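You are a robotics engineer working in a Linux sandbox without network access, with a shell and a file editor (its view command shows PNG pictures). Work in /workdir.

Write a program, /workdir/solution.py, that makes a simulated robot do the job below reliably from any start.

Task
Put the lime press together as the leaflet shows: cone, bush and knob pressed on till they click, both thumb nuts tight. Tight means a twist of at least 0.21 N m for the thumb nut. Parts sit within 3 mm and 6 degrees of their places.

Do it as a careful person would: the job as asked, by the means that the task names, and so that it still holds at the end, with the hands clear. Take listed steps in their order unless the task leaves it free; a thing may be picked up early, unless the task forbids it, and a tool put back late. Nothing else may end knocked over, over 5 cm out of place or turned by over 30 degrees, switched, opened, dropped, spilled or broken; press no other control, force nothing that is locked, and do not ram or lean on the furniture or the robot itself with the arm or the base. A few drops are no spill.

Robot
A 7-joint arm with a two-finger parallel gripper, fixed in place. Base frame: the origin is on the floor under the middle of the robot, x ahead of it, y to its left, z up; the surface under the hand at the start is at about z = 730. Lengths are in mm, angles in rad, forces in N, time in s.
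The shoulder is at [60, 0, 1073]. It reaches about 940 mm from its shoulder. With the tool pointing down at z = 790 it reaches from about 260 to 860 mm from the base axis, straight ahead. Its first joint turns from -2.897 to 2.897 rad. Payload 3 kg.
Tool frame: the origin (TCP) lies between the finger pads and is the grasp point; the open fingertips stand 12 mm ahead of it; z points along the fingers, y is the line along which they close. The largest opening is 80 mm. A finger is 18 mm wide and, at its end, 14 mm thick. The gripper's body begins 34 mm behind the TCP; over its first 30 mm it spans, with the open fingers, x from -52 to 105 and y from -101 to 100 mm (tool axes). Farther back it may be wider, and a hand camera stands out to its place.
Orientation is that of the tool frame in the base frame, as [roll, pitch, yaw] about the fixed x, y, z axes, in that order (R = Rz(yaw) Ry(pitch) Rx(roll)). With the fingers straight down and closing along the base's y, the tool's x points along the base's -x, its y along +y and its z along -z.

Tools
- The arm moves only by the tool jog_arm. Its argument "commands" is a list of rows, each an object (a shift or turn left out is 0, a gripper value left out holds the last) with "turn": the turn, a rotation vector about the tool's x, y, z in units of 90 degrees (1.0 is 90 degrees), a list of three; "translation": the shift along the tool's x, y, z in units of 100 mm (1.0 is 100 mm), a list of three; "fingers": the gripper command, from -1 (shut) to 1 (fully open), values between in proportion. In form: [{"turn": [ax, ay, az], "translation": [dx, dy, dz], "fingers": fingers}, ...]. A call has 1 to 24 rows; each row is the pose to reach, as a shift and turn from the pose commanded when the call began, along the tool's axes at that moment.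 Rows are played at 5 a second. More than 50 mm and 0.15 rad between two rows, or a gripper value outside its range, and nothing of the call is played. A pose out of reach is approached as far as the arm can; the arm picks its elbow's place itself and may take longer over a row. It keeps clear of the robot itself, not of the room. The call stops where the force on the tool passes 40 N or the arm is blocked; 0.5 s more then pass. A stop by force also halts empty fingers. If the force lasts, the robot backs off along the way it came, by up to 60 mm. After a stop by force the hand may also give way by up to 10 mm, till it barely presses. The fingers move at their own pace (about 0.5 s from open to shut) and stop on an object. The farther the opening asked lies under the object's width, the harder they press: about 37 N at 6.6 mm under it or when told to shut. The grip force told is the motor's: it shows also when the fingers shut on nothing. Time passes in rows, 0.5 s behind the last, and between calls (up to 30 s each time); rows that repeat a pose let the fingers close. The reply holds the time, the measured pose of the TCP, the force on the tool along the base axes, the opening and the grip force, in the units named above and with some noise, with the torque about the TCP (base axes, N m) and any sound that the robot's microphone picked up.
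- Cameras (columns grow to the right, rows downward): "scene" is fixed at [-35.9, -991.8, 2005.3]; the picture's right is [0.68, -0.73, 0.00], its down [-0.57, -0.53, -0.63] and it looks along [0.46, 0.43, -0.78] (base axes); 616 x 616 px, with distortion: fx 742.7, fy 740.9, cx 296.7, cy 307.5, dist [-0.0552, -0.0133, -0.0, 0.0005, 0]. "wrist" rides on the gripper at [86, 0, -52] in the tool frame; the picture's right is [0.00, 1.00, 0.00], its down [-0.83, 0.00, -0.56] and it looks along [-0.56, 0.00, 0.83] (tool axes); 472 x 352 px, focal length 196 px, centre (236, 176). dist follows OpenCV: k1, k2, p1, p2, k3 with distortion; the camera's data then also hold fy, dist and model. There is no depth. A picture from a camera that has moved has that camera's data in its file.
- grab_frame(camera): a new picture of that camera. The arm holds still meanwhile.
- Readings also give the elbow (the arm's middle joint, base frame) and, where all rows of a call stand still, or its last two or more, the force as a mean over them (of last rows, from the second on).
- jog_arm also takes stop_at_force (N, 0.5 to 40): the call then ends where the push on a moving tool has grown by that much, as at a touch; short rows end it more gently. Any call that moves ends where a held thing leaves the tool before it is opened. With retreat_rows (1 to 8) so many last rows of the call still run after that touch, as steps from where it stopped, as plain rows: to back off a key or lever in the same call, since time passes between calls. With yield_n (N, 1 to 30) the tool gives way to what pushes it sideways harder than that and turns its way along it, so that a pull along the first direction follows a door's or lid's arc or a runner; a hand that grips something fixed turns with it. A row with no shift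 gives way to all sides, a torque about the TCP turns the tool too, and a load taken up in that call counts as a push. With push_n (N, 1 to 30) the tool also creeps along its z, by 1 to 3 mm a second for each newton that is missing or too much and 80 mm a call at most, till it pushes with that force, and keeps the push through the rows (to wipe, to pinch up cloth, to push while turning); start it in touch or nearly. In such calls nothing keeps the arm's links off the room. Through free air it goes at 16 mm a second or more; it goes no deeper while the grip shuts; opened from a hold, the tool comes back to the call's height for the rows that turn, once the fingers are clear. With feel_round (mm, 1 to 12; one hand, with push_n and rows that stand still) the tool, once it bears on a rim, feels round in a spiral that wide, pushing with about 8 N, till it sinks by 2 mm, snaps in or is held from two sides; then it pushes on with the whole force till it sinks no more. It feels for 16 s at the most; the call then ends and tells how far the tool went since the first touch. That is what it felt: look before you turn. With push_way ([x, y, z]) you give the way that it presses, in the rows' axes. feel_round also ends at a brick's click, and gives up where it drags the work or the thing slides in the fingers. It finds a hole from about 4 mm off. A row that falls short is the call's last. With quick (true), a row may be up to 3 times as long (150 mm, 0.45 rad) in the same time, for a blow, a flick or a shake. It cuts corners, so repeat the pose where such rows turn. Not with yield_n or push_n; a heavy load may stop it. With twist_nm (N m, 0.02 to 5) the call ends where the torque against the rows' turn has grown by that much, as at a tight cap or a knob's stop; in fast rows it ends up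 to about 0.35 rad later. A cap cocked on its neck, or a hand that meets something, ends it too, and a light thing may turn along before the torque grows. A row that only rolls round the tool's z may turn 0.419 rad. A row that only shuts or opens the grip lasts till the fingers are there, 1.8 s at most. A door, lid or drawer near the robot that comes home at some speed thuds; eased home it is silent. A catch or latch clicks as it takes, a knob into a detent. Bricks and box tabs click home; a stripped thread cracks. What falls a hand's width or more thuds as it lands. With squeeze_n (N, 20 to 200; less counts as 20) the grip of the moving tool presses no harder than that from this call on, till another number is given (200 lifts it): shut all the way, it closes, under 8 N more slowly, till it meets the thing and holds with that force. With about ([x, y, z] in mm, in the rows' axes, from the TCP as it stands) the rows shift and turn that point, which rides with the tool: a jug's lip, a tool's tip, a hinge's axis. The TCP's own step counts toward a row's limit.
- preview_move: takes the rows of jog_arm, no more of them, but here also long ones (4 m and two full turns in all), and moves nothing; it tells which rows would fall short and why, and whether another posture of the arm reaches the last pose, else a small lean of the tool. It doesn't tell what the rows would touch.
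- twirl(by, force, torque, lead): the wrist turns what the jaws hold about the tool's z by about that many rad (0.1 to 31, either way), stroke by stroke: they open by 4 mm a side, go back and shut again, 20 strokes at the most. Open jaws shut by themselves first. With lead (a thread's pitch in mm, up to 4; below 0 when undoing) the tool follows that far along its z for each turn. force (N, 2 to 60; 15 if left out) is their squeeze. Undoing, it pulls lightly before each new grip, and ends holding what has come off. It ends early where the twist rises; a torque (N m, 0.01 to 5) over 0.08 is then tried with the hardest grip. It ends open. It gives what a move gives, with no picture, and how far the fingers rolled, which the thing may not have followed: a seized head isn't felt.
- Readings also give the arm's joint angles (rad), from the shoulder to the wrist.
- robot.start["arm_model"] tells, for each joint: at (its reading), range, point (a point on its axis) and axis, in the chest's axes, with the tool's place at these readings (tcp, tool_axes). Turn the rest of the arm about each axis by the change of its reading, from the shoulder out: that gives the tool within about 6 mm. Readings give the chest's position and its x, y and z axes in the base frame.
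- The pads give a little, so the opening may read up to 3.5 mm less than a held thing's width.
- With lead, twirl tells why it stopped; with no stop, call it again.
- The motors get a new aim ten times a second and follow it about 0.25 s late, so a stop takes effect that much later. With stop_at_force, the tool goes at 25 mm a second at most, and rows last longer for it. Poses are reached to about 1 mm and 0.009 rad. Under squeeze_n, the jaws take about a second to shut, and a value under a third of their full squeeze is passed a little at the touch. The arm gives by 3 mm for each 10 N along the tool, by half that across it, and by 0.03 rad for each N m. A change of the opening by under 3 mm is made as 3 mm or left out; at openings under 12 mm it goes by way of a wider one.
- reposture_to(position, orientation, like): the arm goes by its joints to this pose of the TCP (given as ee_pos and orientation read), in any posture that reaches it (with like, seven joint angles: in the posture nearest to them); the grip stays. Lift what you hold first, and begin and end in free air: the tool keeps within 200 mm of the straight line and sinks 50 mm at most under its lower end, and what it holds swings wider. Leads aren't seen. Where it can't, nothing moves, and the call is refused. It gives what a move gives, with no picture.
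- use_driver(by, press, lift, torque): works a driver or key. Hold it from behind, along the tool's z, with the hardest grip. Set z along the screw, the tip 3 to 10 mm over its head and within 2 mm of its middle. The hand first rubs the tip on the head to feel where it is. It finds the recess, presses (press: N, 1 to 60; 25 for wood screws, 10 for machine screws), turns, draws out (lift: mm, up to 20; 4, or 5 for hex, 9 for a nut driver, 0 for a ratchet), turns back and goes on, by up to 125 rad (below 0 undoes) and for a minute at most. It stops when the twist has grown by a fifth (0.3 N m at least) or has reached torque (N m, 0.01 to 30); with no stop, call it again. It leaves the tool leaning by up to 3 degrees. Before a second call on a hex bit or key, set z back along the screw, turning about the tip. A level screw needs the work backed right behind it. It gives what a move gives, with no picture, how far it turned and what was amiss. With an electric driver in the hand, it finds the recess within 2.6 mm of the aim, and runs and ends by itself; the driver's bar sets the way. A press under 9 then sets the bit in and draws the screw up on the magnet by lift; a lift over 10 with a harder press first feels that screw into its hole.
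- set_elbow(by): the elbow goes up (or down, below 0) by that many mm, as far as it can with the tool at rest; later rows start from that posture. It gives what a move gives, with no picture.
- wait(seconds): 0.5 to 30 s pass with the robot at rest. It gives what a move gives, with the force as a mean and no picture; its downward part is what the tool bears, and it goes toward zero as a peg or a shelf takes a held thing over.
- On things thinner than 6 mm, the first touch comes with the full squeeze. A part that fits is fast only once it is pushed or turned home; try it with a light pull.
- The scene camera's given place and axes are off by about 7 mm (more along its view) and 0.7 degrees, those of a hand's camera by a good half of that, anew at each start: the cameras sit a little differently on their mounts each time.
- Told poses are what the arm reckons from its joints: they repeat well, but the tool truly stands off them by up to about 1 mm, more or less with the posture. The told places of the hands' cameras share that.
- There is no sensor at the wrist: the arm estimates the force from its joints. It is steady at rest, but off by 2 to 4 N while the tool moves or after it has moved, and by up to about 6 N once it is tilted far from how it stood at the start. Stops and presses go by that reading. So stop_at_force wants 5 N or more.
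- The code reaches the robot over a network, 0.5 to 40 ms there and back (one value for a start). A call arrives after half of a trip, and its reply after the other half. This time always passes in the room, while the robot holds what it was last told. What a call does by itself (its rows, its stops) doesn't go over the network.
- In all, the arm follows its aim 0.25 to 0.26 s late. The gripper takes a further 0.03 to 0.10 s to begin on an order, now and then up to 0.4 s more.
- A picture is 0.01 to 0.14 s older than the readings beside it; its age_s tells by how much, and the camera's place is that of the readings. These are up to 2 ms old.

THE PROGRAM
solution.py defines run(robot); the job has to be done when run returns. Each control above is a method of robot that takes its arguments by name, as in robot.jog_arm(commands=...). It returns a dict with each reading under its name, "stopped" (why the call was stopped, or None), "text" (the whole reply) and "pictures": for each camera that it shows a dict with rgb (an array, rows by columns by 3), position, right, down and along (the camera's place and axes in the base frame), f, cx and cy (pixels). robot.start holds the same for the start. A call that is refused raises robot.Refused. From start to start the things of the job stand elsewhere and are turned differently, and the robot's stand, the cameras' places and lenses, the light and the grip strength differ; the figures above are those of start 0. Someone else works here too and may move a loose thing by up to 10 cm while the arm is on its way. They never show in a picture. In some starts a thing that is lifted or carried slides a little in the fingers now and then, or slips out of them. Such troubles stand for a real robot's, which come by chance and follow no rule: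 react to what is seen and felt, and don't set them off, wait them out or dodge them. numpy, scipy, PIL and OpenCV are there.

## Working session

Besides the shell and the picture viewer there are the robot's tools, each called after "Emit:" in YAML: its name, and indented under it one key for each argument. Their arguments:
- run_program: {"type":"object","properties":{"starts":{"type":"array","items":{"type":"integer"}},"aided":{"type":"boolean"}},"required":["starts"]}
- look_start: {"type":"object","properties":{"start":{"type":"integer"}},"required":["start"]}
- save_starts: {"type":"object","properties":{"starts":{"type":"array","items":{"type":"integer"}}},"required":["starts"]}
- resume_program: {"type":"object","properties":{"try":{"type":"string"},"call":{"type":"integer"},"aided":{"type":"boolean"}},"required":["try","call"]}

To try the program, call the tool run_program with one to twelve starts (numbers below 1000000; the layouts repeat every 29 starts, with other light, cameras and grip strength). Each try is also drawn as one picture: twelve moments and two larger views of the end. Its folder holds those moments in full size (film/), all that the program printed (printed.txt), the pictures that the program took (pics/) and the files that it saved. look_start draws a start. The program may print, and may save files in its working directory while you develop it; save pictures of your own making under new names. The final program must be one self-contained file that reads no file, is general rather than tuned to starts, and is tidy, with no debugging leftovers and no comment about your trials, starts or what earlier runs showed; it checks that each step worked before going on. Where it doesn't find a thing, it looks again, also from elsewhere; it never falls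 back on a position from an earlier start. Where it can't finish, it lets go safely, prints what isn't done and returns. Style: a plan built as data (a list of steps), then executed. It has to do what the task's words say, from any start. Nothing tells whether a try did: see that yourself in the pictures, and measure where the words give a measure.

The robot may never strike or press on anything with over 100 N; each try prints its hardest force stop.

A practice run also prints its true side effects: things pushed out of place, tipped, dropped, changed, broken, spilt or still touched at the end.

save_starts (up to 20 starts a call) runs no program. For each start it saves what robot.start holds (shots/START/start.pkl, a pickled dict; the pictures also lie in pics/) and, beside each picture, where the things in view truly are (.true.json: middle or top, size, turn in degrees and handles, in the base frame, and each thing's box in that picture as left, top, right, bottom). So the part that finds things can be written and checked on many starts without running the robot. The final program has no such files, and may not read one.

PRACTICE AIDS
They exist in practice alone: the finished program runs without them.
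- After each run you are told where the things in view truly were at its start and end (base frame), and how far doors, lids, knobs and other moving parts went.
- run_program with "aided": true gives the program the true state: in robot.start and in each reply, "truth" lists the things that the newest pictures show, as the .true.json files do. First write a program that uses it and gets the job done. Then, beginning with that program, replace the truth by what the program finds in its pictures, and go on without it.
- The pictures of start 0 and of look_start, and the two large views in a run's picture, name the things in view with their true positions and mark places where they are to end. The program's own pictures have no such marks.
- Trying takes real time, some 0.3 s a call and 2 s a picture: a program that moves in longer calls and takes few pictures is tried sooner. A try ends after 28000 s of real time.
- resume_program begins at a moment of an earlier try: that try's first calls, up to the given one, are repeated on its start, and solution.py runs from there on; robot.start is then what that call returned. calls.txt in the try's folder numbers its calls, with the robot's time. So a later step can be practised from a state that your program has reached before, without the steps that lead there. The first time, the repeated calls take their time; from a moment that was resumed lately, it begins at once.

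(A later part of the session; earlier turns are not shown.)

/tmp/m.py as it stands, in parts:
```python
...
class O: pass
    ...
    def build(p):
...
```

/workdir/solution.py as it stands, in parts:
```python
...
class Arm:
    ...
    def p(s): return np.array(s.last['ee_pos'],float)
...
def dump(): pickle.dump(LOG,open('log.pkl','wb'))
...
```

Emit:
resume_program:
  try: "runs/011_start13"
  call: 142
  aided: true

```text
start 13: the program ran to its end; ended at 537 s after 63 calls; force stops 0; side effects: none; picture: runs/014_start13/film.png
truly, at the start (base frame, mm): steel juice cup middle [698.0, 226.0, 772.0], turned 148.0 degrees; pip sieve middle [488.0, 30.0, 754.0], turned -144.0 degrees; plunger middle [682.0, 360.0, 804.0], turned 157.0 degrees; cross bar middle [723.0, -197.0, 748.0], turned -32.0 degrees; ribbed cone middle [615.0, 254.0, 760.0], turned -25.0 degrees; guide bush middle [544.0, -124.0, 752.0], turned 105.0 degrees; thumb nut middle [620.0, 119.0, 750.0], turned -54.0 degrees; thumb nut middle [704.0, -348.0, 750.0], turned -168.0 degrees; push knob middle [567.0, -315.0, 757.0], turned -115.0 degrees; press stand middle [682.0, 0.0, 829.0], turned -90.0 degrees; white board middle [662.0, 0.0, 742.0], turned -90.0 degrees
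truly, at the end (base frame, mm): steel juice cup middle [681.0, -2.0, 786.0], turned 147.0 degrees; pip sieve middle [681.0, -2.0, 820.0], turned -145.0 degrees; plunger middle [681.0, -2.0, 884.0], turned 157.0 degrees; cross bar middle [680.0, -1.0, 898.0], turned 89.0 degrees; guide bush middle [680.0, -1.0, 905.0], turned 104.0 degrees; thumb nut middle [620.0, 119.0, 750.0], turned -54.0 degrees; thumb nut middle [679.0, -70.0, 912.0], turned 164.0 degrees; push knob middle [567.0, -315.0, 757.0], turned -115.0 degrees; press stand middle [680.0, -2.0, 829.0], turned -91.0 degrees; white board middle [662.0, 0.0, 742.0], turned -90.0 degrees
0.12 the twist at the wrist rose to the torque asked for 0.733 2 None [680.9, -69.2, 916.9] -111.0 [('thumb ', [681.0, -69.0, 912.0], -173.0), ('press ', [681.0, -1.0, 829.0], -90.0)]
0.21 the twist at the wrist rose to the torque asked for 1.239 3 None [680.5, -69.3, 916.9] -98.0 [('thumb ', [681.0, -69.0, 912.0], -177.0), ('press ', [681.0, -1.0, 829.0], -90.0)]
0.21 the twist at the wrist rose to the torque asked for 1.117 4 None [680.3, -69.3, 916.9] -103.0 [('thumb ', [681.0, -69.0, 912.0], 180.0), ('press ', [681.0, -1.0, 829.0], -90.0)]
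0.28 the twist at the wrist rose to the torque asked for 1.117 4 None [680.9, -68.9, 918.1] -108.0 [('thumb ', [681.0, -69.0, 912.0], 171.0), ('press ', [681.0, -1.0, 829.0], -90.0)]
0.28 the twist at the wrist rose to the torque asked for 1.117 3 None [680.0, -69.5, 917.0] -114.0 [('thumb ', [680.0, -69.0, 912.0], 171.0), ('press ', [681.0, -1.0, 829.0], -90.0)]
0.35 the twist at the wrist rose to the torque asked for 1.71 3 None [680.4, -69.6, 916.9] -114.0 [('thumb ', [680.0, -69.0, 912.0], 167.0), ('press ', [681.0, -1.0, 829.0], -90.0)]
0.35 the twist at the wrist rose to the torque asked for 1.484 3 None [680.0, -69.9, 917.2] -118.0 [('thumb ', [680.0, -70.0, 912.0], 171.0), ('press ', [681.0, -2.0, 829.0], -90.0)]
0.42 the twist at the wrist rose to the torque asked for 1.728 3 None [679.8, -70.0, 917.1] -114.0 [('thumb ', [680.0, -70.0, 912.0], 169.0), ('press ', [680.0, -2.0, 829.0], -91.0)]
0.5 the twist at the wrist rose to the torque asked for 1.728 3 None [679.5, -70.2, 917.9] -116.0 [('thumb ', [679.0, -70.0, 912.0], 164.0), ('press ', [680.0, -2.0, 829.0], -91.0)]
```

```bash
cd /workdir && cut -c1-260 runs/014_start13/printed.txt
```

```text
0.12 the twist at the wrist rose to the torque asked for 0.733 2 None [680.9, -69.2, 916.9] -111.0 [('thumb ', [681.0, -69.0, 912.0], -173.0), ('press ', [681.0, -1.0, 829.0], -90.0)]
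0.21 the twist at the wrist rose to the torque asked for 1.239 3 None [680.5, -69.3, 916.9] -98.0 [('thumb ', [681.0, -69.0, 912.0], -177.0), ('press ', [681.0, -1.0, 829.0], -90.0)]
0.21 the twist at the wrist rose to the torque asked for 1.117 4 None [680.3, -69.3, 916.9] -103.0 [('thumb ', [681.0, -69.0, 912.0], 180.0), ('press ', [681.0, -1.0, 829.0], -90.0)]
0.28 the twist at the wrist rose to the torque asked for 1.117 4 None [680.9, -68.9, 918.1] -108.0 [('thumb ', [681.0, -69.0, 912.0], 171.0), ('press ', [681.0, -1.0, 829.0], -90.0)]
0.28 the twist at the wrist rose to the torque asked for 1.117 3 None [680.0, -69.5, 917.0] -114.0 [('thumb ', [680.0, -69.0, 912.0], 171.0), ('press ', [681.0, -1.0, 829.0], -90.0)]
0.35 the twist at the wrist rose to the torque asked for 1.71 3 None [680.4, -69.6, 916.9] -114.0 [('thumb ', [680.0, -69.0, 912.0], 167.0), ('press ', [681.0, -1.0, 829.0], -90.0)]
0.35 the twist at the wrist rose to the torque asked for 1.484 3 None [680.0, -69.9, 917.2] -118.0 [('thumb ', [680.0, -70.0, 912.0], 171.0), ('press ', [681.0, -2.0, 829.0], -90.0)]
0.42 the twist at the wrist rose to the torque asked for 1.728 3 None [679.8, -70.0, 917.1] -114.0 [('thumb ', [680.0, -70.0, 912.0], 169.0), ('press ', [680.0, -2.0, 829.0], -91.0)]
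0.5 the twist at the wrist rose to the torque asked for 1.728 3 None [679.5, -70.2, 917.9] -116.0 [('thumb ', [679.0, -70.0, 912.0], 164.0), ('press ', [680.0, -2.0, 829.0], -91.0)]
```

```bash
cd /workdir
mkdir -p dev/src && cat > dev/src/a_geom.py <<'EOF'
"""Puts the lime press together in the leaflet's order.

The hand camera is calibrated on the stand. Parts are found by fitting their outlines to its
pictures, moves are checked against a model of the bench, and every step is checked by touch,
sound and sight. Lengths are in mm, angles in rad, forces in N.
"""
from dataclasses import dataclass
from functools import cached_property
from itertools import product

import cv2
import numpy as np
from numpy.linalg import inv, norm
from scipy import ndimage
from scipy.spatial.transform import Rotation

# ---------------------------------------------------------------- geometry

PI = np.pi
DEG = PI / 180
UP = np.array([0.0, 0.0, 1.0])


def frame(position=(0, 0, 0), turn=(0, 0, 0)):
    """A 4x4 pose from a position and a rotation vector."""
    pose = np.eye(4)
    pose[:3, :3] = cv2.Rodrigues(np.array(turn, float))[0]
    pose[:3, 3] = position
    return pose


def hand_frame(point, yaw, lean=0.0):
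    """The tool at a point, its camera looking towards yaw, its fingers leaning that way."""
    return frame(point, yaw * UP) @ frame(turn=(0, PI - lean, 0))


def apply(pose, points):
    return np.asarray(points, float) @ pose[:3, :3].T + pose[:3, 3]


def shifted(pose, shift):
    return frame(shift) @ pose


def heading(vector):
    return np.arctan2(vector[1], vector[0])


def wrap(angle):
    return (angle + PI) % (2 * PI) - PI


def tilt_of(pose):
    return np.arccos(np.clip(pose[2, 2], -1, 1))


def ramp(value, low, high):
    return np.clip((value - low) / (high - low), 0, 1)


def spaced(start, end, step):
    """Values from start to end, both included, at most step apart."""
    span = np.max(np.abs(np.subtract(end, start)))
    return np.linspace(start, end, int(np.ceil(span / step)) + 1)


def ring(radius, z, x=0.0, y=0.0, count=48):
    angle = np.arange(count) * 2 * PI / count
    return np.c_[x + radius * np.cos(angle), y + radius * np.sin(angle), np.full(count, float(z))]


def lathe(*profile, x=0.0, y=0.0, count=48):
    """Points on a turned surface, from its (radius, z) profile."""
    rows = [row for a, b in zip(profile, profile[1:]) for row in spaced(a, b, 20)[:-1]]
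    return np.vstack([ring(r, z, x, y, count) for r, z in rows + [profile[-1]]])


def block(x, y, z, far=None, step=10):
    """Points on a box; with far = (x, y) its section tapers to those spans at the second z."""
    near = np.array([x, y], float)
    far = near if far is None else np.array(far, float)
    counts = [len(spaced(*span, step)) for span in (x, y, z)]
    grid = np.array(list(product(*(np.linspace(0, 1, max(n, 2)) for n in counts))))
    grid = grid[((grid == 0) | (grid == 1)).any(1)]
    spans = near + grid[:, 2, None, None] * (far - near)
    flat = spans[..., 0] + grid[:, :2] * (spans[..., 1] - spans[..., 0])
    return np.c_[flat, z[0] + grid[:, 2] * (z[1] - z[0])]


def corners(x, y, z):
    return np.array(list(product(x, y, z)), float)


def rounded_plate(half_x, half_y, radius, z):
    arc = ring(radius, z) + 1e-9
    return np.vstack([arc + (sx * (half_x - radius), sy * (half_y - radius), 0)
                      for sx, sy in product((-1, 1), repeat=2)])


FACETS = np.vstack([ring(np.cos(e), np.sin(e), count=16) for e in np.arange(-60, 61, 30) * DEG]
                   + [UP, -UP])


class Solid:
    """The convex hull of some points, in a paint that the camera can tell."""

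    def __init__(self, points, paint=None):
        self.points, self.paint = points, paint
        self.support = (points @ FACETS.T).max(0)
        self.low, self.high = points.min(0), points.max(0)

    def distance(self, points, reach):
        """Distances to the points, exact only below reach."""
        result = np.maximum(self.low - points, points - self.high).max(1)
        near = result < reach
        result[near] = (points[near] @ FACETS.T - self.support).max(1)
        return result

    def entry(self, eye, rays):
        """Where each ray from the eye enters the solid, in ray lengths; inf for a miss."""
        result = np.full(len(rays), np.inf)
        middle = (self.low + self.high) / 2 - eye
        aimed = norm(np.cross(rays, middle), axis=1) < norm(self.high - self.low) / 2 * norm(rays, axis=1)
        if aimed.any():
            slope = rays[aimed] @ FACETS.T + 1e-12
            crossing = (self.support - FACETS @ eye) / slope
            enter = np.where(slope < 0, crossing, 0).max(1)
            leave = np.where(slope > 0, crossing, np.inf).min(1)
            result[aimed] = np.where(enter < leave, enter, np.inf)
        return result


@dataclass
class Rim:
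    """A circular edge on a face that looks along the part's z (facing 1) or against it (-1)."""
    points: np.ndarray
    facing: int = 1
    paint: str = "hole"


class Shape:
    def __init__(self, *solids, rims=()):
        self.solids, self.rims = solids, rims
        self.points = np.vstack([solid.points for solid in solids])
        self.middle = (self.points.min(0) + self.points.max(0)) / 2
        self.radius = norm(self.points - self.middle, axis=1).max()


@dataclass(eq=False)
class Body:
    shape: Shape
    pose: np.ndarray

    @property
    def middle(self):
        return apply(self.pose, self.shape.middle)

    def distance(self, points, reach=100.0):
        local = apply(inv(self.pose), points)
        return np.min([solid.distance(local, reach) for solid in self.shape.solids], axis=0)

    def entry(self, eye, rays):
        eye, rays = apply(inv(self.pose), eye), rays @ self.pose[:3, :3]
        return np.min([solid.entry(eye, rays) for solid in self.shape.solids], axis=0)


EOF
cat > dev/src/b_shapes.py <<'EOF'
# ---------------------------------------------------------------- the kit, the bench and the hand

BOARD_TOP, TABLE_TOP = 742.0, 730.0
POST_Y, POST_TOP, STUD_TOP = 68.0, 150.0, 175.0

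STAND = Shape(
    Solid(np.vstack([rounded_plate(55, 85, 20, 0), rounded_plate(55, 85, 20, 14)]), "green"),
    *(Solid(lathe((7, 14), (7, POST_TOP), y=y)) for y in (-POST_Y, POST_Y)),
    *(Solid(lathe((4, POST_TOP), (4, STUD_TOP), y=y)) for y in (-POST_Y, POST_Y)))
CUP = Shape(Solid(lathe((29, 0), (29, 60))), rims=[Rim(ring(25.3, 60))])
SIEVE = Shape(Solid(lathe((24.2, 0), (24.2, 8)), "orange"), Solid(lathe((29, 8), (29, 24)), "orange"))
CONE = Shape(Solid(lathe((18, 0), (18.3, 16), (15.4, 24), (10.4, 31), (3.2, 36)), "gold"))
PLUNGER = Shape(Solid(lathe((24.3, 0), (24.3, 39.3))), Solid(lathe((5, 39.3), (5, 125))))
BAR = Shape(Solid(block((-16, 16), (-85, 85), (0, 12)), "green"),
            rims=[Rim(ring(r, 12, y=y)) for r, y in ((4.7, -POST_Y), (9.1, 0), (4.7, POST_Y))])
BUSH = Shape(Solid(lathe((8.1, 0), (8.1, 10)), "gold"), Solid(lathe((14, 10), (14, 21)), "gold"),
             rims=[Rim(ring(5.6, 21)), Rim(ring(5.6, 0), -1)])
NUT = Shape(Solid(lathe((14.7, 0), (14.7, 17)), "dark"), rims=[Rim(ring(4.5, 17))])
KNOB = Shape(Solid(lathe((10, 0), (10, 12)), "red"), Solid(lathe((19, 12), (19, 24.3), (12, 31)), "red"))

# The bench, from the foot of the stand: x towards the back wall, y to the left.
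BOARD_X, BOARD_Y = (-200, 160), (-430, 430)
GROUND = Shape(Solid(corners(BOARD_X, BOARD_Y, (-60, 0))),
               Solid(corners((-430, 200), (-900, 500), (-60, TABLE_TOP - BOARD_TOP))))
SURROUNDS = Shape(
    Solid(corners((148, 200), BOARD_Y, (-60, 14))),
    Solid(corners((168, 400), (-1200, 700), (-700, 1200))),
    Solid(corners((-1200, 400), (478, 700), (-700, 1200))),
    Solid(np.vstack([corners((-98, 200), (-880, -434), (-12,)), corners((56, 200), (-880, -434), (254,))])))


def finger_solids(gap):
    """The fingers in the tool's frame, at an opening."""
    def across(side, inner, outer):
        return side * (gap / 2 + inner), side * (gap / 2 + outer)

    return [solid for s in (-1, 1) for solid in (
        Solid(block((-9, 9), across(s, 0, 14), (12, -9), step=7)),
        Solid(block((-9, 9), across(s, 5, 15), (-5, -36), far=((-11, 11), across(s, 1, 28)), step=8)))]


PALM = Solid(block((-20, 20), (-101, 101), (-34, -100), far=((-32, 32), (-103, 103))))
HAND_POINTS = np.vstack([
    PALM.points,
    block((-54, -25), (-18, 18), (-54, -96)),
    block((74, 112), (-16, 16), (-44, -77)),
    block((72, 96), (-9, 9), (-70, -112), far=((28, 52), (-9, 9))),
    lathe((45, -100), (45, -160), count=24),
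    block((-28, 28), (-105, -45), (-108, -152), step=15)])


EOF
cat > dev/src/c_arm.py <<'EOF'
# ---------------------------------------------------------------- the arm

class Trouble(Exception):
    """Something didn't go as planned; the step may be tried again."""


class Linkage:
    """The arm's kinematics. Every method works on a whole batch of postures."""

    def __init__(self, start):
        model = start["arm_model"]
        chest = np.eye(4)
        chest[:3, :3], chest[:3, 3] = np.transpose(start["chest axes"]), start["chest position"]
        self.home, self.range = np.array(model["at"]), np.array(model["range"])
        self.points = apply(chest, model["point"])
        axes = np.array(model["axis"]) @ chest[:3, :3].T
        self.axes = axes / norm(axes, axis=1, keepdims=True)
        turn = Rotation.from_matrix(np.transpose(model["tool_axes"])).as_rotvec()
        self.tool = chest @ frame(model["tcp"], turn)
        self.twists = np.zeros((7, 4, 4))
        for twist, axis, point in zip(self.twists, self.axes, self.points):
            twist[:3, :3], twist[:3, 3] = np.cross(np.eye(3), axis), np.cross(point, axis)
        self.shoulder, elbow, wrist = self.points[[1, 3, 5]]
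        side, motor = self.axes[5], apply(self.tool, (0, 0, -207))
        self.balls = (
            [(2, p, 85) for p in np.linspace(self.shoulder, elbow, 5)[2:]]
            + [(4, p, 80) for p in np.linspace(elbow, wrist, 8)[:4]]
            + [(4, p + 75 * side, 52) for p in np.linspace(wrist, wrist - 200 * self.axes[4], 6)]
            + [(4, wrist + d * side, 62) for d in (0, 40, 76)]
            + [(5, p, 54) for p in (motor, (motor + wrist) / 2, apply(self.tool, (0, 0, -245)))])

    def links(self, postures):
        """How each link has moved from its place at the start."""
        angles = (np.atleast_2d(postures) - self.home)[..., None, None]
        steps = np.eye(4) + np.sin(angles) * self.twists + (1 - np.cos(angles)) * (self.twists @ self.twists)
        for joint in range(1, 7):
            steps[:, joint] = steps[:, joint - 1] @ steps[:, joint]
        return steps

    def reach(self, goals, seeds, rounds=14):
        """The postures nearest the seeds that put the tool at the goals, and which of them do."""
        postures = np.array(seeds, float)
        for _ in range(rounds):
            links = self.links(postures)
            tools = links[:, 6] @ self.tool
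            turn = Rotation.from_matrix(goals[:, :3, :3] @ tools[:, :3, :3].transpose(0, 2, 1))
            error = np.c_[(goals - tools)[:, :3, 3] / 300, turn.as_rotvec()]
            axes = np.einsum("njab,jb->nja", links[..., :3, :3], self.axes)
            points = np.einsum("njab,jb->nja", links[..., :3, :3], self.points) + links[..., :3, 3]
            rates = np.concatenate([np.cross(axes, tools[:, None, :3, 3] - points) / 300, axes], axis=2)
            weights = np.linalg.solve(rates.transpose(0, 2, 1) @ rates + 1e-4 * np.eye(6), error[..., None])
            step = (rates @ weights)[..., 0]
            postures += step / np.maximum(1, np.abs(step).max(1, keepdims=True) / 0.4)
        room = np.minimum(postures - self.range[:, 0], self.range[:, 1] - postures)
        return postures, (norm(error, axis=1) < 1e-3) & (room.min(1) > 0.15) & (postures[:, 3] > 0.62)

    def seeds(self, goals, swivel=0.0):
        """Postures with the elbow up, swung sideways by swivel, that suit the goals roughly."""
        wrists = goals[:, :3, 3] - 207 * goals[:, :3, 2] - self.shoulder
        azimuth = heading(wrists.T)
        roll = azimuth - heading(goals[:, :3, 1].T) + PI / 2
        middle = self.range[6].mean()
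        seeds = np.tile([-swivel, 0.4, swivel, 1.9, 0, 0.9, 0], (len(goals), 1))
        seeds[:, 0] += azimuth
        seeds[:, 6] = middle + wrap(roll - middle)
        return seeds

    def track(self, posture, shift, step=12.0):
        """The postures along a straight shift of the tool, or None where it is out of reach."""
        tool = self.links(posture)[0, 6] @ self.tool
        goals = np.array([shifted(tool, part) for part in spaced(np.zeros(3), shift, step)])
        postures, reached = self.reach(goals, np.tile(posture, (len(goals), 1)), rounds=8)
        return postures if reached.all() else None

    def clearance(self, postures, bodies, hand_points):
        """For each posture, the least distance from the arm and hand to any of the bodies."""
        links = self.links(postures)
        tools = links[:, 6] @ self.tool
        hand = hand_points @ tools[:, :3, :3].transpose(0, 2, 1) + tools[:, None, :3, 3]
        balls = np.stack([links[:, link, :3] @ np.append(p, 1) for link, p, _ in self.balls], axis=1)
        radii = np.array([radius for _, _, radius in self.balls])
        least = np.full(len(links), 60.0)
        for body in bodies:
            away = body.distance(balls.reshape(-1, 3), 120).reshape(len(links), -1) - radii
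            least = np.minimum(least, away.min(1))
            near = body.distance(tools[:, :3, 3] - 50 * tools[:, :3, 2], 0) < 200
            if near.any():
                away = body.distance(hand[near].reshape(-1, 3), 30).reshape(near.sum(), -1)
                least[near] = np.minimum(least[near], away.min(1))
        return least


class Arm:
    """The robot's controls, in terms of poses in the base frame."""

    def __init__(self, robot):
        self.robot, self.state = robot, robot.start
        self.aim = self.pose
        self.sounds = ""

    @property
    def pose(self):
        turn = Rotation.from_euler("xyz", self.state["orientation"])
        return frame(self.state["ee_pos"], turn.as_rotvec())

    @property
    def posture(self):
        return np.array(self.state["joint angles"], float)

    @property
    def gap(self):
        return self.state["finger_gap"]

    def command(self, control, aim=None, **arguments):
        """Runs a control that is meant to end at aim; tells whether it ran to its end."""
        try:
            self.state = getattr(self.robot, control)(**arguments)
        except self.robot.Refused as refusal:
            raise Trouble(f"the robot refused {control}: {refusal}") from None
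        self.sounds += f" {self.state.get('heard') or ''}"
        finished = not self.state["stopped"]
        self.aim = aim if finished and aim is not None else self.pose
        return finished

    def slide(self, goal, step=30.0, **options):
        """Moves the tool along a straight line; tells whether it got there."""
        change = inv(self.aim) @ goal
        shift, turn = change[:3, 3], Rotation.from_matrix(change[:3, :3]).as_rotvec()
        count = int(max(norm(shift) / step, norm(turn) / 0.1)) + 1
        if count > 24:
            halfway = self.aim @ frame(shift / 2, turn / 2)
            return self.slide(halfway, step, **options) and self.slide(goal, step, **options)
        rows = [{"translation": (part * shift / 100).tolist(), "turn": (part * turn / (PI / 2)).tolist()}
                for part in np.arange(1, count + 1) / count]
        return self.command("jog_arm", goal, commands=rows, **options)

    def swing(self, goal, posture):
        """Moves joint by joint to the goal; tells whether it got there."""
        angles = Rotation.from_matrix(goal[:3, :3]).as_euler("xyz")
        return self.command("reposture_to", goal, position=goal[:3, 3].tolist(),
                            orientation=angles.tolist(), like=posture.tolist())

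    def set_gap(self, gap, **options):
        row = {"fingers": float(np.clip(gap / 40 - 1, -1, 1))}
        self.command("jog_arm", self.aim, commands=[row], **options)

    def push(self, force):
        self.command("jog_arm", commands=[{}] * 6, push_n=force)


EOF
cat > /tmp/t1.py <<'EOF'
import pickle,time
for f in 'a_geom b_shapes c_arm'.split(): exec(open(f'/workdir/dev/src/{f}.py').read())
np.set_printoptions(precision=3,suppress=True,linewidth=160)
import json
for i in range(29):
    s=pickle.load(open(f'/workdir/shots/{i}/start.pkl','rb')); w=s['pictures']['wrist']; c=s['pictures']['scene']
    T=frame(s['ee_pos'],Rotation.from_euler('xyz',s['orientation']).as_rotvec()); C=np.eye(4); C[:3,:3]=np.array([w['right'],w['down'],w['along']]).T; C[:3,3]=w['position']
    M=inv(T)@C; h=c['position']+c['along']*(742-c['position'][2])/c['along'][2]
    if i%3==0: print(i,M[:3,3],M[:3,2],M[:3,0],'hint',h[:2].round())
s=pickle.load(open('/workdir/shots/13/start.pkl','rb')); K=Linkage(s)
L=pickle.load(open('/workdir/runs/006_start13/log.pkl','rb'))
q=np.array([e['q'] for e in L]); T=K.links(q)[:,6]@K.tool
print(np.abs(T[:,:3,3]-np.array([e['p'] for e in L])).max(0))
t=time.time(); G=np.array([hand_frame((700,-200,760),y,l) for y in np.arange(24)*PI/12 for l in np.arange(-50,30,10)*DEG])
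q,ok=K.reach(G,K.seeds(G)); print(time.time()-t,ok.mean()); print(q[5::8][:8],ok[5::8])
site=frame((682,0,742)); B=[Body(STAND,site),Body(SURROUNDS,site)]; HP=np.vstack([HAND_POINTS]+[s.points for s in finger_solids(40)]); print(len(HP))
t=time.time(); c=K.clearance(q,B,HP); print(time.time()-t,c[5::8].round())
for r in (860,880,900): 
    G=np.array([hand_frame((r,0,790),0)]); print(r,K.reach(G,K.seeds(G)))
EOF
python3 /tmp/t1.py
```

```text
0 [ 86.5    0.77 -51.4 ] [-0.563  0.     0.827] [0.001 1.    0.   ] hint [ 709. -302.]
3 [ 83.9    -0.485 -48.   ] [-0.563  0.001  0.826] [-0.     1.    -0.002] hint [647. 348.]
6 [ 86.7     0.144 -51.8  ] [-0.563  0.001  0.826] [ 0.001  1.    -0.   ] hint [ 654. -253.]
9 [ 86.403  -0.12  -51.527] [-0.563  0.001  0.826] [-0.     1.    -0.001] hint [ 631. -332.]
12 [ 86.4    -0.259 -51.7  ] [-0.561  0.001  0.828] [ 0.  1. -0.] hint [355. -63.]
15 [ 86.301   0.584 -51.8  ] [-0.562 -0.001  0.827] [0.    1.    0.001] hint [ 705. -166.]
18 [ 86.      0.118 -51.8  ] [-0.562  0.001  0.827] [-0.     1.    -0.001] hint [638. 422.]
21 [ 86.2    0.43 -51.7 ] [-0.563  0.001  0.827] [-0.     1.    -0.002] hint [949.  -7.]
24 [ 86.8    -0.366 -51.6  ] [-0.564  0.002  0.826] [ 0.001  1.    -0.002] hint [ 644. -241.]
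27 [ 86.596  -0.469 -51.673] [-0.562  0.001  0.827] [-0.     1.    -0.001] hint [ 270. -429.]
[0.956 1.005 1.045]
0.016931533813476562 0.8072916666666666
[[-0.303  0.824 -0.     1.682  0.     0.636 -0.303]
 [-0.303  0.824 -0.     1.682  0.     0.636 -0.565]
 [-0.303  0.824 -0.     1.682  0.     0.636 -0.826]
 [-0.303  0.824 -0.     1.682  0.     0.636 -1.088]
 [-0.303  0.824 -0.     1.682  0.     0.636 -1.35 ]
 [-0.303  0.824 -0.     1.682  0.     0.636 -1.612]
 [-0.303  0.824 -0.     1.682  0.     0.636 -1.874]
 [-0.303  0.824 -0.     1.682  0.     0.636 -2.135]] [ True  True  True  True  True  True  True  True  True  True  True  True  True False False False  True  True  True  True  True  True  True  True]
1152
0.15175533294677734 [6. 6. 6. 6. 6. 6. 6. 6. 6. 6. 6. 6. 6. 6. 6. 6. 6. 6. 6. 6. 6. 6. 6. 6.]
860 (array([[-0.   ,  1.314,  0.   ,  0.664, -0.   ,  1.164,  0.   ]]), array([ True]))
880 (array([[-0.   ,  1.51 ,  0.   ,  0.3  , -0.   ,  1.331,  0.   ]]), array([False]))
900 (array([[-0.   ,  1.508,  0.   ,  0.3  , -0.   ,  1.333,  0.   ]]), array([False]))
```

```bash
cd /workdir && cat > dev/src/d_move.py <<'EOF'
# ---------------------------------------------------------------- moving without touching

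@dataclass
class Approach:
    """A tool pose, the hover pose that leads straight to it, and the arm's posture there."""
    goal: np.ndarray
    hover: np.ndarray
    posture: np.ndarray
    cost: float


class Mover:
    """Chooses and makes moves that keep the arm, the hand and its load clear of known bodies."""

    LEVERS = np.array([800, 800, 500, 550, 250, 250, 130])
    RISES = (0, 35, 80, 140, 220, 300)

    def __init__(self, arm):
        self.arm, self.linkage = arm, Linkage(arm.robot.start)
        self.ground, self.bodies = [], []
        self.load = self.grip = None

    def obstacles(self, but=()):
        return [body for body in self.bodies if body.pose is not None and body not in (self.load, *but)]

    def hand_points(self, gap):
        return np.vstack([HAND_POINTS] + [solid.points for solid in finger_solids(gap)])

    def choose(self, goals, costs, gap, retreats=None, close=(), load=None, least=3.0):
        """The cheapest of the goals that can be approached, or None.

        Each retreat leads from a goal to its hover pose. The hand may come very near the ground
        and the close bodies; load holds points carried in the tool's frame, which may touch them.
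        """
        goals, now = np.array(goals), self.arm.posture
        retreats = np.zeros((len(goals), 3)) if retreats is None else np.broadcast_to(retreats, (len(goals), 3))
        hand = self.hand_points(gap)
        laden = hand if load is None else np.vstack([hand, load])
        distant, close = self.obstacles(but=close), self.ground + list(close)

        def penalty(postures):
            room = self.linkage.clearance(postures, distant, laden)
            fits = (room >= least) & (self.linkage.clearance(postures, close, hand) >= 0.8)
            return np.where(fits, 1.2 * ramp(room, 18, 3) ** 2, np.inf)

        options = []
        for swivel in (0, -0.45, 0.45, -0.9, 0.9):
            postures, reached = self.linkage.reach(goals, self.linkage.seeds(goals, swivel))
            totals = costs + 0.3 * abs(swivel) + 0.03 * norm(postures - now, axis=1)
            options += [(totals[i], i, postures[i]) for i in np.flatnonzero(reached)]
        options.sort(key=lambda option: option[0])
        best = Approach(None, None, None, np.inf)
        for first in range(0, len(options), 24):
            batch = options[first:first + 24]
            if batch[0][0] >= best.cost:
                break
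            for (cost, i, posture), at_goal in zip(batch, penalty([option[2] for option in batch])):
                path = self.linkage.track(posture, retreats[i]) if cost + at_goal < best.cost else None
                total = np.inf if path is None else cost + penalty(path).max()
                if total < best.cost:
                    best = Approach(goals[i], shifted(goals[i], retreats[i]), path[-1], total)
        return best if best.goal is not None else None

    def route(self, posture):
        """How far to rise before, and to sink after, a swing to the posture, and its end posture."""
        points = self.hand_points(self.arm.gap)
        if self.load:
            points = np.vstack([points, apply(self.grip, self.load.shape.points)])
        bodies = self.ground + self.obstacles()

        def room(postures):
            return self.linkage.clearance(postures, bodies, points)

        def risen(start):
            ends = {}
            for rise in self.RISES:
                path = self.linkage.track(start, rise * UP)
                if path is None or room(path).min() < min(8, room(start)[0] - 1.5):
                    break
                ends[rise] = path[-1]
            return ends

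        ups, downs = risen(self.arm.posture), risen(posture)
        for margin in (16, 9):
            for rise, sink in sorted(product(ups, downs), key=sum):
                count = int(np.abs(ups[rise] - downs[sink]) @ self.LEVERS / 16) + 2
                if room(np.linspace(ups[rise], downs[sink], count)).min() >= margin:
                    return rise, sink, downs[sink]
        raise Trouble("there is no free way for the arm")

    def travel(self, approach):
        """Goes to the approach's hover pose."""
        rise, sink, posture = self.route(approach.posture)
        if rise:
            self.slide(shifted(self.arm.aim, rise * UP))
        self.check(self.arm.swing(shifted(approach.hover, sink * UP), posture))
        if sink:
            self.slide(approach.hover)

    def slide(self, goal, step=30.0):
        self.check(self.arm.slide(goal, step))

    def check(self, finished):
        if not finished:
            raise Trouble(f"a move ended early: {self.arm.state['stopped']}")


EOF
cat > dev/rec.py <<'EOF'


# ================= development recorder =================
import pickle as _pk, time as _tm, traceback as _tb
np.set_printoptions(precision=2, suppress=True, linewidth=170)
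class _Rec:
    def __init__(s, robot):
        s._r = robot; s.start = robot.start; s.Refused = robot.Refused; s.log = []; s.tag = ''; s.truth = {}; s.npic = 0
        s._keep('start', {}, robot.start)
    def _keep(s, name, kw, r):
        e = dict(r); e.pop('text', None)
        e['pictures'] = {c: {**p, 'rgb': cv2.imencode('.png', p['rgb'])[1]} for c, p in (r.get('pictures') or {}).items()}
        s.log.append((name, kw, e, s.tag))
        if r.get('truth') is not None: s.truth = r['truth']
    def __getattr__(s, name):
        f = getattr(s._r, name)
        def call(**kw):
            r = f(**kw); s._keep(name, kw, r)
            if name == 'grab_frame': s.npic += 1
            if r.get('stopped') and 'stop_at_force' not in kw and name != 'twirl': print(f'  [{len(s.log)-1}] STOPPED {name}: {r["stopped"]} F={r.get("contact_force")} p={r.get("ee_pos")}')
            if r.get('heard'): print(f'  [{len(s.log)-1}] heard {r["heard"]} in {name}')
            return r
        return call
    def save(s): _pk.dump(s.log, open('rec.pkl', 'wb'))
EOF
cat > dev/collect.py <<'EOF'
SH={'steel juice cup':CUP,'pip sieve':SIEVE,'ribbed cone':CONE,'plunger':PLUNGER,'cross bar':BAR,'guide bush':BUSH,'thumb nut':NUT,'push knob':KNOB}
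def run(robot):
    r=_Rec(robot)
    try: collect(r)
    finally: r.save()
def collect(r):
    arm=Arm(r); mv=Mover(arm); K=mv.linkage; seen={}
    w=r.start['pictures']['wrist']; C=np.eye(4); C[:3,:3]=np.array([w['right'],w['down'],w['along']]).T; C[:3,3]=w['position']; M=inv(arm.pose)@C
    def snap(tag):
        r.tag=tag; x=r.grab_frame(camera='wrist')
        for t in x['truth']: seen[(t['name'],tuple(t['centre']))]=t
    c=r.start['pictures']['scene']; h=c['position']+c['along']*(742-c['position'][2])/c['along'][2]; az=heading(h-K.shoulder)
    g=hand_frame((60+380*np.cos(az),380*np.sin(az),1170),az)
    a=mv.choose([g],np.zeros(1),80); mv.slide(shifted(arm.aim,(0,0,1100-arm.aim[2,3]))); mv.travel(a); snap('first')
    t=[t for t in seen.values() if t['name']=='press stand'][0]; site=frame((*t['centre'][:2],742),(t['yaw']+90)*DEG*UP)
    mv.ground=[Body(GROUND,site)]; mv.bodies=[Body(SURROUNDS,site),Body(STAND,site)]
    def at(tag,p,yaw,lean=0):
        a=mv.choose([site@hand_frame(p,yaw*DEG,lean*DEG)],np.zeros(1),arm.gap,least=10)
        if a is None: print('no',tag,p,yaw); return
        mv.travel(a); snap(tag)
    for v in (-260,0,260): at('survey',(-170,v,350),0,-12)
    for y in (-90,0,90,180): at('cal',(0,0,290),y)
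    arm.set_gap(45)
    at('cal',(0,68,205),90); at('cal',(0,68,205),0)
    arm.set_gap(80)
    at('cal',(0,-68,205),0); at('cal',(0,-68,205),-90)
    parts=[]
    for t in list(seen.values()):
        if t['name'] in SH:
            sh=SH[t['name']]; b=Body(sh,frame(np.array(t['centre'])-sh.middle,(t['yaw']+90)*DEG*UP)); b.name=t['name']; parts.append(b)
    print(len(parts),'parts'); mv.bodies+=parts
    for b in sorted(parts,key=lambda b:apply(inv(site),b.middle)[1]):
        taken=[]
        for k in range(2):
            goals,costs=[],[]; D=170+b.shape.radius*1.2
            for yaw,lean,d in product(np.arange(12)*30*DEG,(0,15*DEG),(1,1.3,1.7)):
                hand=hand_frame((0,0,0),yaw,lean); cam=hand@M; hand[:3,3]=b.middle-d*D*cam[:3,2]-cam[:3,3]; eye=(hand@M)[:3,3]
                rays=apply(b.pose,b.shape.points[::7])-eye
                hid=np.mean(np.min([o.entry(eye,rays) for o in mv.obstacles(but=[b])],axis=0)<1)
                goals.append(hand); costs.append(d+lean+3*hid+sum(2*np.exp(-(wrap(yaw-y)/0.9)**2) for y in taken))
            t0=_tm.time(); a=mv.choose(goals,np.array(costs),80,least=16); t1=_tm.time()
            if a is None: print('no view',b.name); break
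            taken.append(heading(-a.goal[:3,0])); mv.travel(a); snap(b.name); print(b.name,round(a.cost,2),round(taken[-1],1),a.posture,round(t1-t0,1),round(_tm.time()-t1,1))
EOF
cat dev/src/[a-d]_*.py dev/rec.py dev/collect.py > solution.py
```

```text
(no output)
```

Emit:
run_program:
  starts: [0,1]
  aided: true

```text
start 0: the program crashed; ended at 3 s after 3 calls; force stops 0; side effects: none; picture: runs/015_start0/film.png
truly, at the start (base frame, mm): steel juice cup middle [790.0, 101.0, 772.0], turned -76.0 degrees; pip sieve middle [501.0, -40.0, 754.0], turned -179.0 degrees; plunger middle [785.0, -29.0, 804.0], turned 93.0 degrees; cross bar middle [723.0, -309.0, 748.0], turned 86.0 degrees; ribbed cone middle [569.0, 231.0, 760.0], turned 178.0 degrees; guide bush middle [428.0, -171.0, 740.0], turned -152.0 degrees; thumb nut middle [549.0, -474.0, 750.0], turned -176.0 degrees; thumb nut middle [682.0, -506.0, 750.0], turned -124.0 degrees; push knob middle [518.0, -400.0, 757.0], turned -106.0 degrees
truly, at the end (base frame, mm): steel juice cup middle [790.0, 101.0, 772.0], turned -76.0 degrees; pip sieve middle [501.0, -40.0, 754.0], turned -179.0 degrees; plunger middle [785.0, -29.0, 804.0], turned 93.0 degrees; cross bar middle [723.0, -309.0, 748.0], turned 86.0 degrees; ribbed cone middle [569.0, 231.0, 760.0], turned 178.0 degrees; guide bush middle [428.0, -171.0, 740.0], turned -152.0 degrees; thumb nut middle [549.0, -474.0, 750.0], turned -176.0 degrees; thumb nut middle [682.0, -506.0, 750.0], turned -124.0 degrees; push knob middle [518.0, -400.0, 757.0], turned -106.0 degrees
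Traceback (most recent call last):
  File "solution.py", line 502, in run
    try: collect(r)
         ~~~~~~~^^^
  File "solution.py", line 513, in collect
    t=[t for t in seen.values() if t['name']=='press stand'][0]; site=frame((*t['centre'][:2],742),(t['yaw']+90)*DEG*UP)
      ~~~~~~~~~~~~~~~~~~~~~~~~~~~~~~~~~~~~~~~~~~~~~~~~~~~~~~^^^
IndexError: list index out of range

start 1: the program crashed; ended at 3 s after 3 calls; force stops 0; side effects: none; picture: runs/015_start1/film.png
truly, at the start (base frame, mm): steel juice cup middle [523.0, 636.0, 772.0], turned -64.0 degrees; pip sieve middle [407.0, 498.0, 754.0], turned -163.0 degrees; plunger middle [373.0, 697.0, 804.0], turned 172.0 degrees; cross bar middle [755.0, 328.0, 748.0], turned -26.0 degrees; ribbed cone middle [368.0, 395.0, 760.0], turned -153.0 degrees; guide bush middle [672.0, 176.0, 752.0], turned 149.0 degrees; thumb nut middle [572.0, 291.0, 750.0], turned -132.0 degrees; thumb nut middle [877.0, 223.0, 750.0], turned -86.0 degrees; push knob middle [790.0, 118.0, 757.0], turned 155.0 degrees; press stand middle [588.0, 447.0, 829.0], turned -45.0 degrees; white board middle [574.0, 433.0, 742.0], turned -45.0 degrees
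truly, at the end (base frame, mm): steel juice cup middle [523.0, 636.0, 772.0], turned -64.0 degrees; pip sieve middle [407.0, 498.0, 754.0], turned -163.0 degrees; plunger middle [373.0, 697.0, 804.0], turned 172.0 degrees; cross bar middle [755.0, 328.0, 748.0], turned -26.0 degrees; ribbed cone middle [368.0, 395.0, 760.0], turned -153.0 degrees; guide bush middle [672.0, 176.0, 752.0], turned 149.0 degrees; thumb nut middle [572.0, 291.0, 750.0], turned -132.0 degrees; thumb nut middle [877.0, 223.0, 750.0], turned -86.0 degrees; push knob middle [790.0, 118.0, 757.0], turned 155.0 degrees
Traceback (most recent call last):
  File "solution.py", line 502, in run
    try: collect(r)
         ~~~~~~~^^^
  File "solution.py", line 513, in collect
    t=[t for t in seen.values() if t['name']=='press stand'][0]; site=frame((*t['centre'][:2],742),(t['yaw']+90)*DEG*UP)
      ~~~~~~~~~~~~~~~~~~~~~~~~~~~~~~~~~~~~~~~~~~~~~~~~~~~~~~^^^
IndexError: list index out of range
```

```bash
cd /workdir && cat > rec.py <<'EOF'
import pickle, cv2, numpy as np, glob
def load(d):
    L=pickle.load(open(d+'/rec.pkl','rb'))
    for n,kw,e,tag in L:
        for p in e['pictures'].values(): p['rgb']=cv2.imdecode(p['rgb'],1)
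    return L
def br(im):
    im=im.astype(np.float32); return np.clip((im/np.percentile(im,99.0))**0.8*255,0,255).astype(np.uint8)
def sheet(ims,cols,out='v/a.png'):
    H=max(i.shape[0] for i in ims); W=max(i.shape[1] for i in ims)
    ims=[cv2.copyMakeBorder(i,0,H-i.shape[0],0,W-i.shape[1],0) for i in ims]
    while len(ims)%cols: ims.append(ims[0]*0)
    cv2.imwrite(out,np.vstack([np.hstack(ims[i:i+cols]) for i in range(0,len(ims),cols)]))
def label(im,t):
    im=np.ascontiguousarray(im); cv2.putText(im,str(t),(4,16),0,0.5,(0,0,255),1,cv2.LINE_AA); return im
if __name__=='__main__':
    import sys
    L=load(sys.argv[1]); sc=float(sys.argv[2]); cols=int(sys.argv[3])
    idx=[i for i,l in enumerate(L) if l[0]=='grab_frame']
    if len(sys.argv)>4: a,b=map(int,sys.argv[4].split(':')); idx=[i for i in idx if a<=i<=b]
    sheet([label(cv2.resize(br(L[i][2]['pictures']['wrist']['rgb'])[:,:,::-1],None,fx=sc,fy=sc,interpolation=cv2.INTER_CUBIC if sc>1 else cv2.INTER_AREA),f'{i} {L[i][3]}') for i in idx],cols)
EOF
python3 - <<'EOF'
from rec import *
ims=[]
for s in (0,1):
    L=load(f'runs/015_start{s}'); e=L[-1][2]; print([t['name'] for t in e['truth']]); ims.append(br(e['pictures']['wrist']['rgb'])[:,:,::-1])
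sheet(ims,2)
EOF
```

```text
['steel juice cup', 'pip sieve', 'plunger', 'cross bar', 'ribbed cone', 'guide bush', 'thumb nut', 'thumb nut', 'push knob']
['steel juice cup', 'pip sieve', 'plunger', 'cross bar', 'ribbed cone', 'guide bush', 'thumb nut', 'thumb nut', 'push knob']
```

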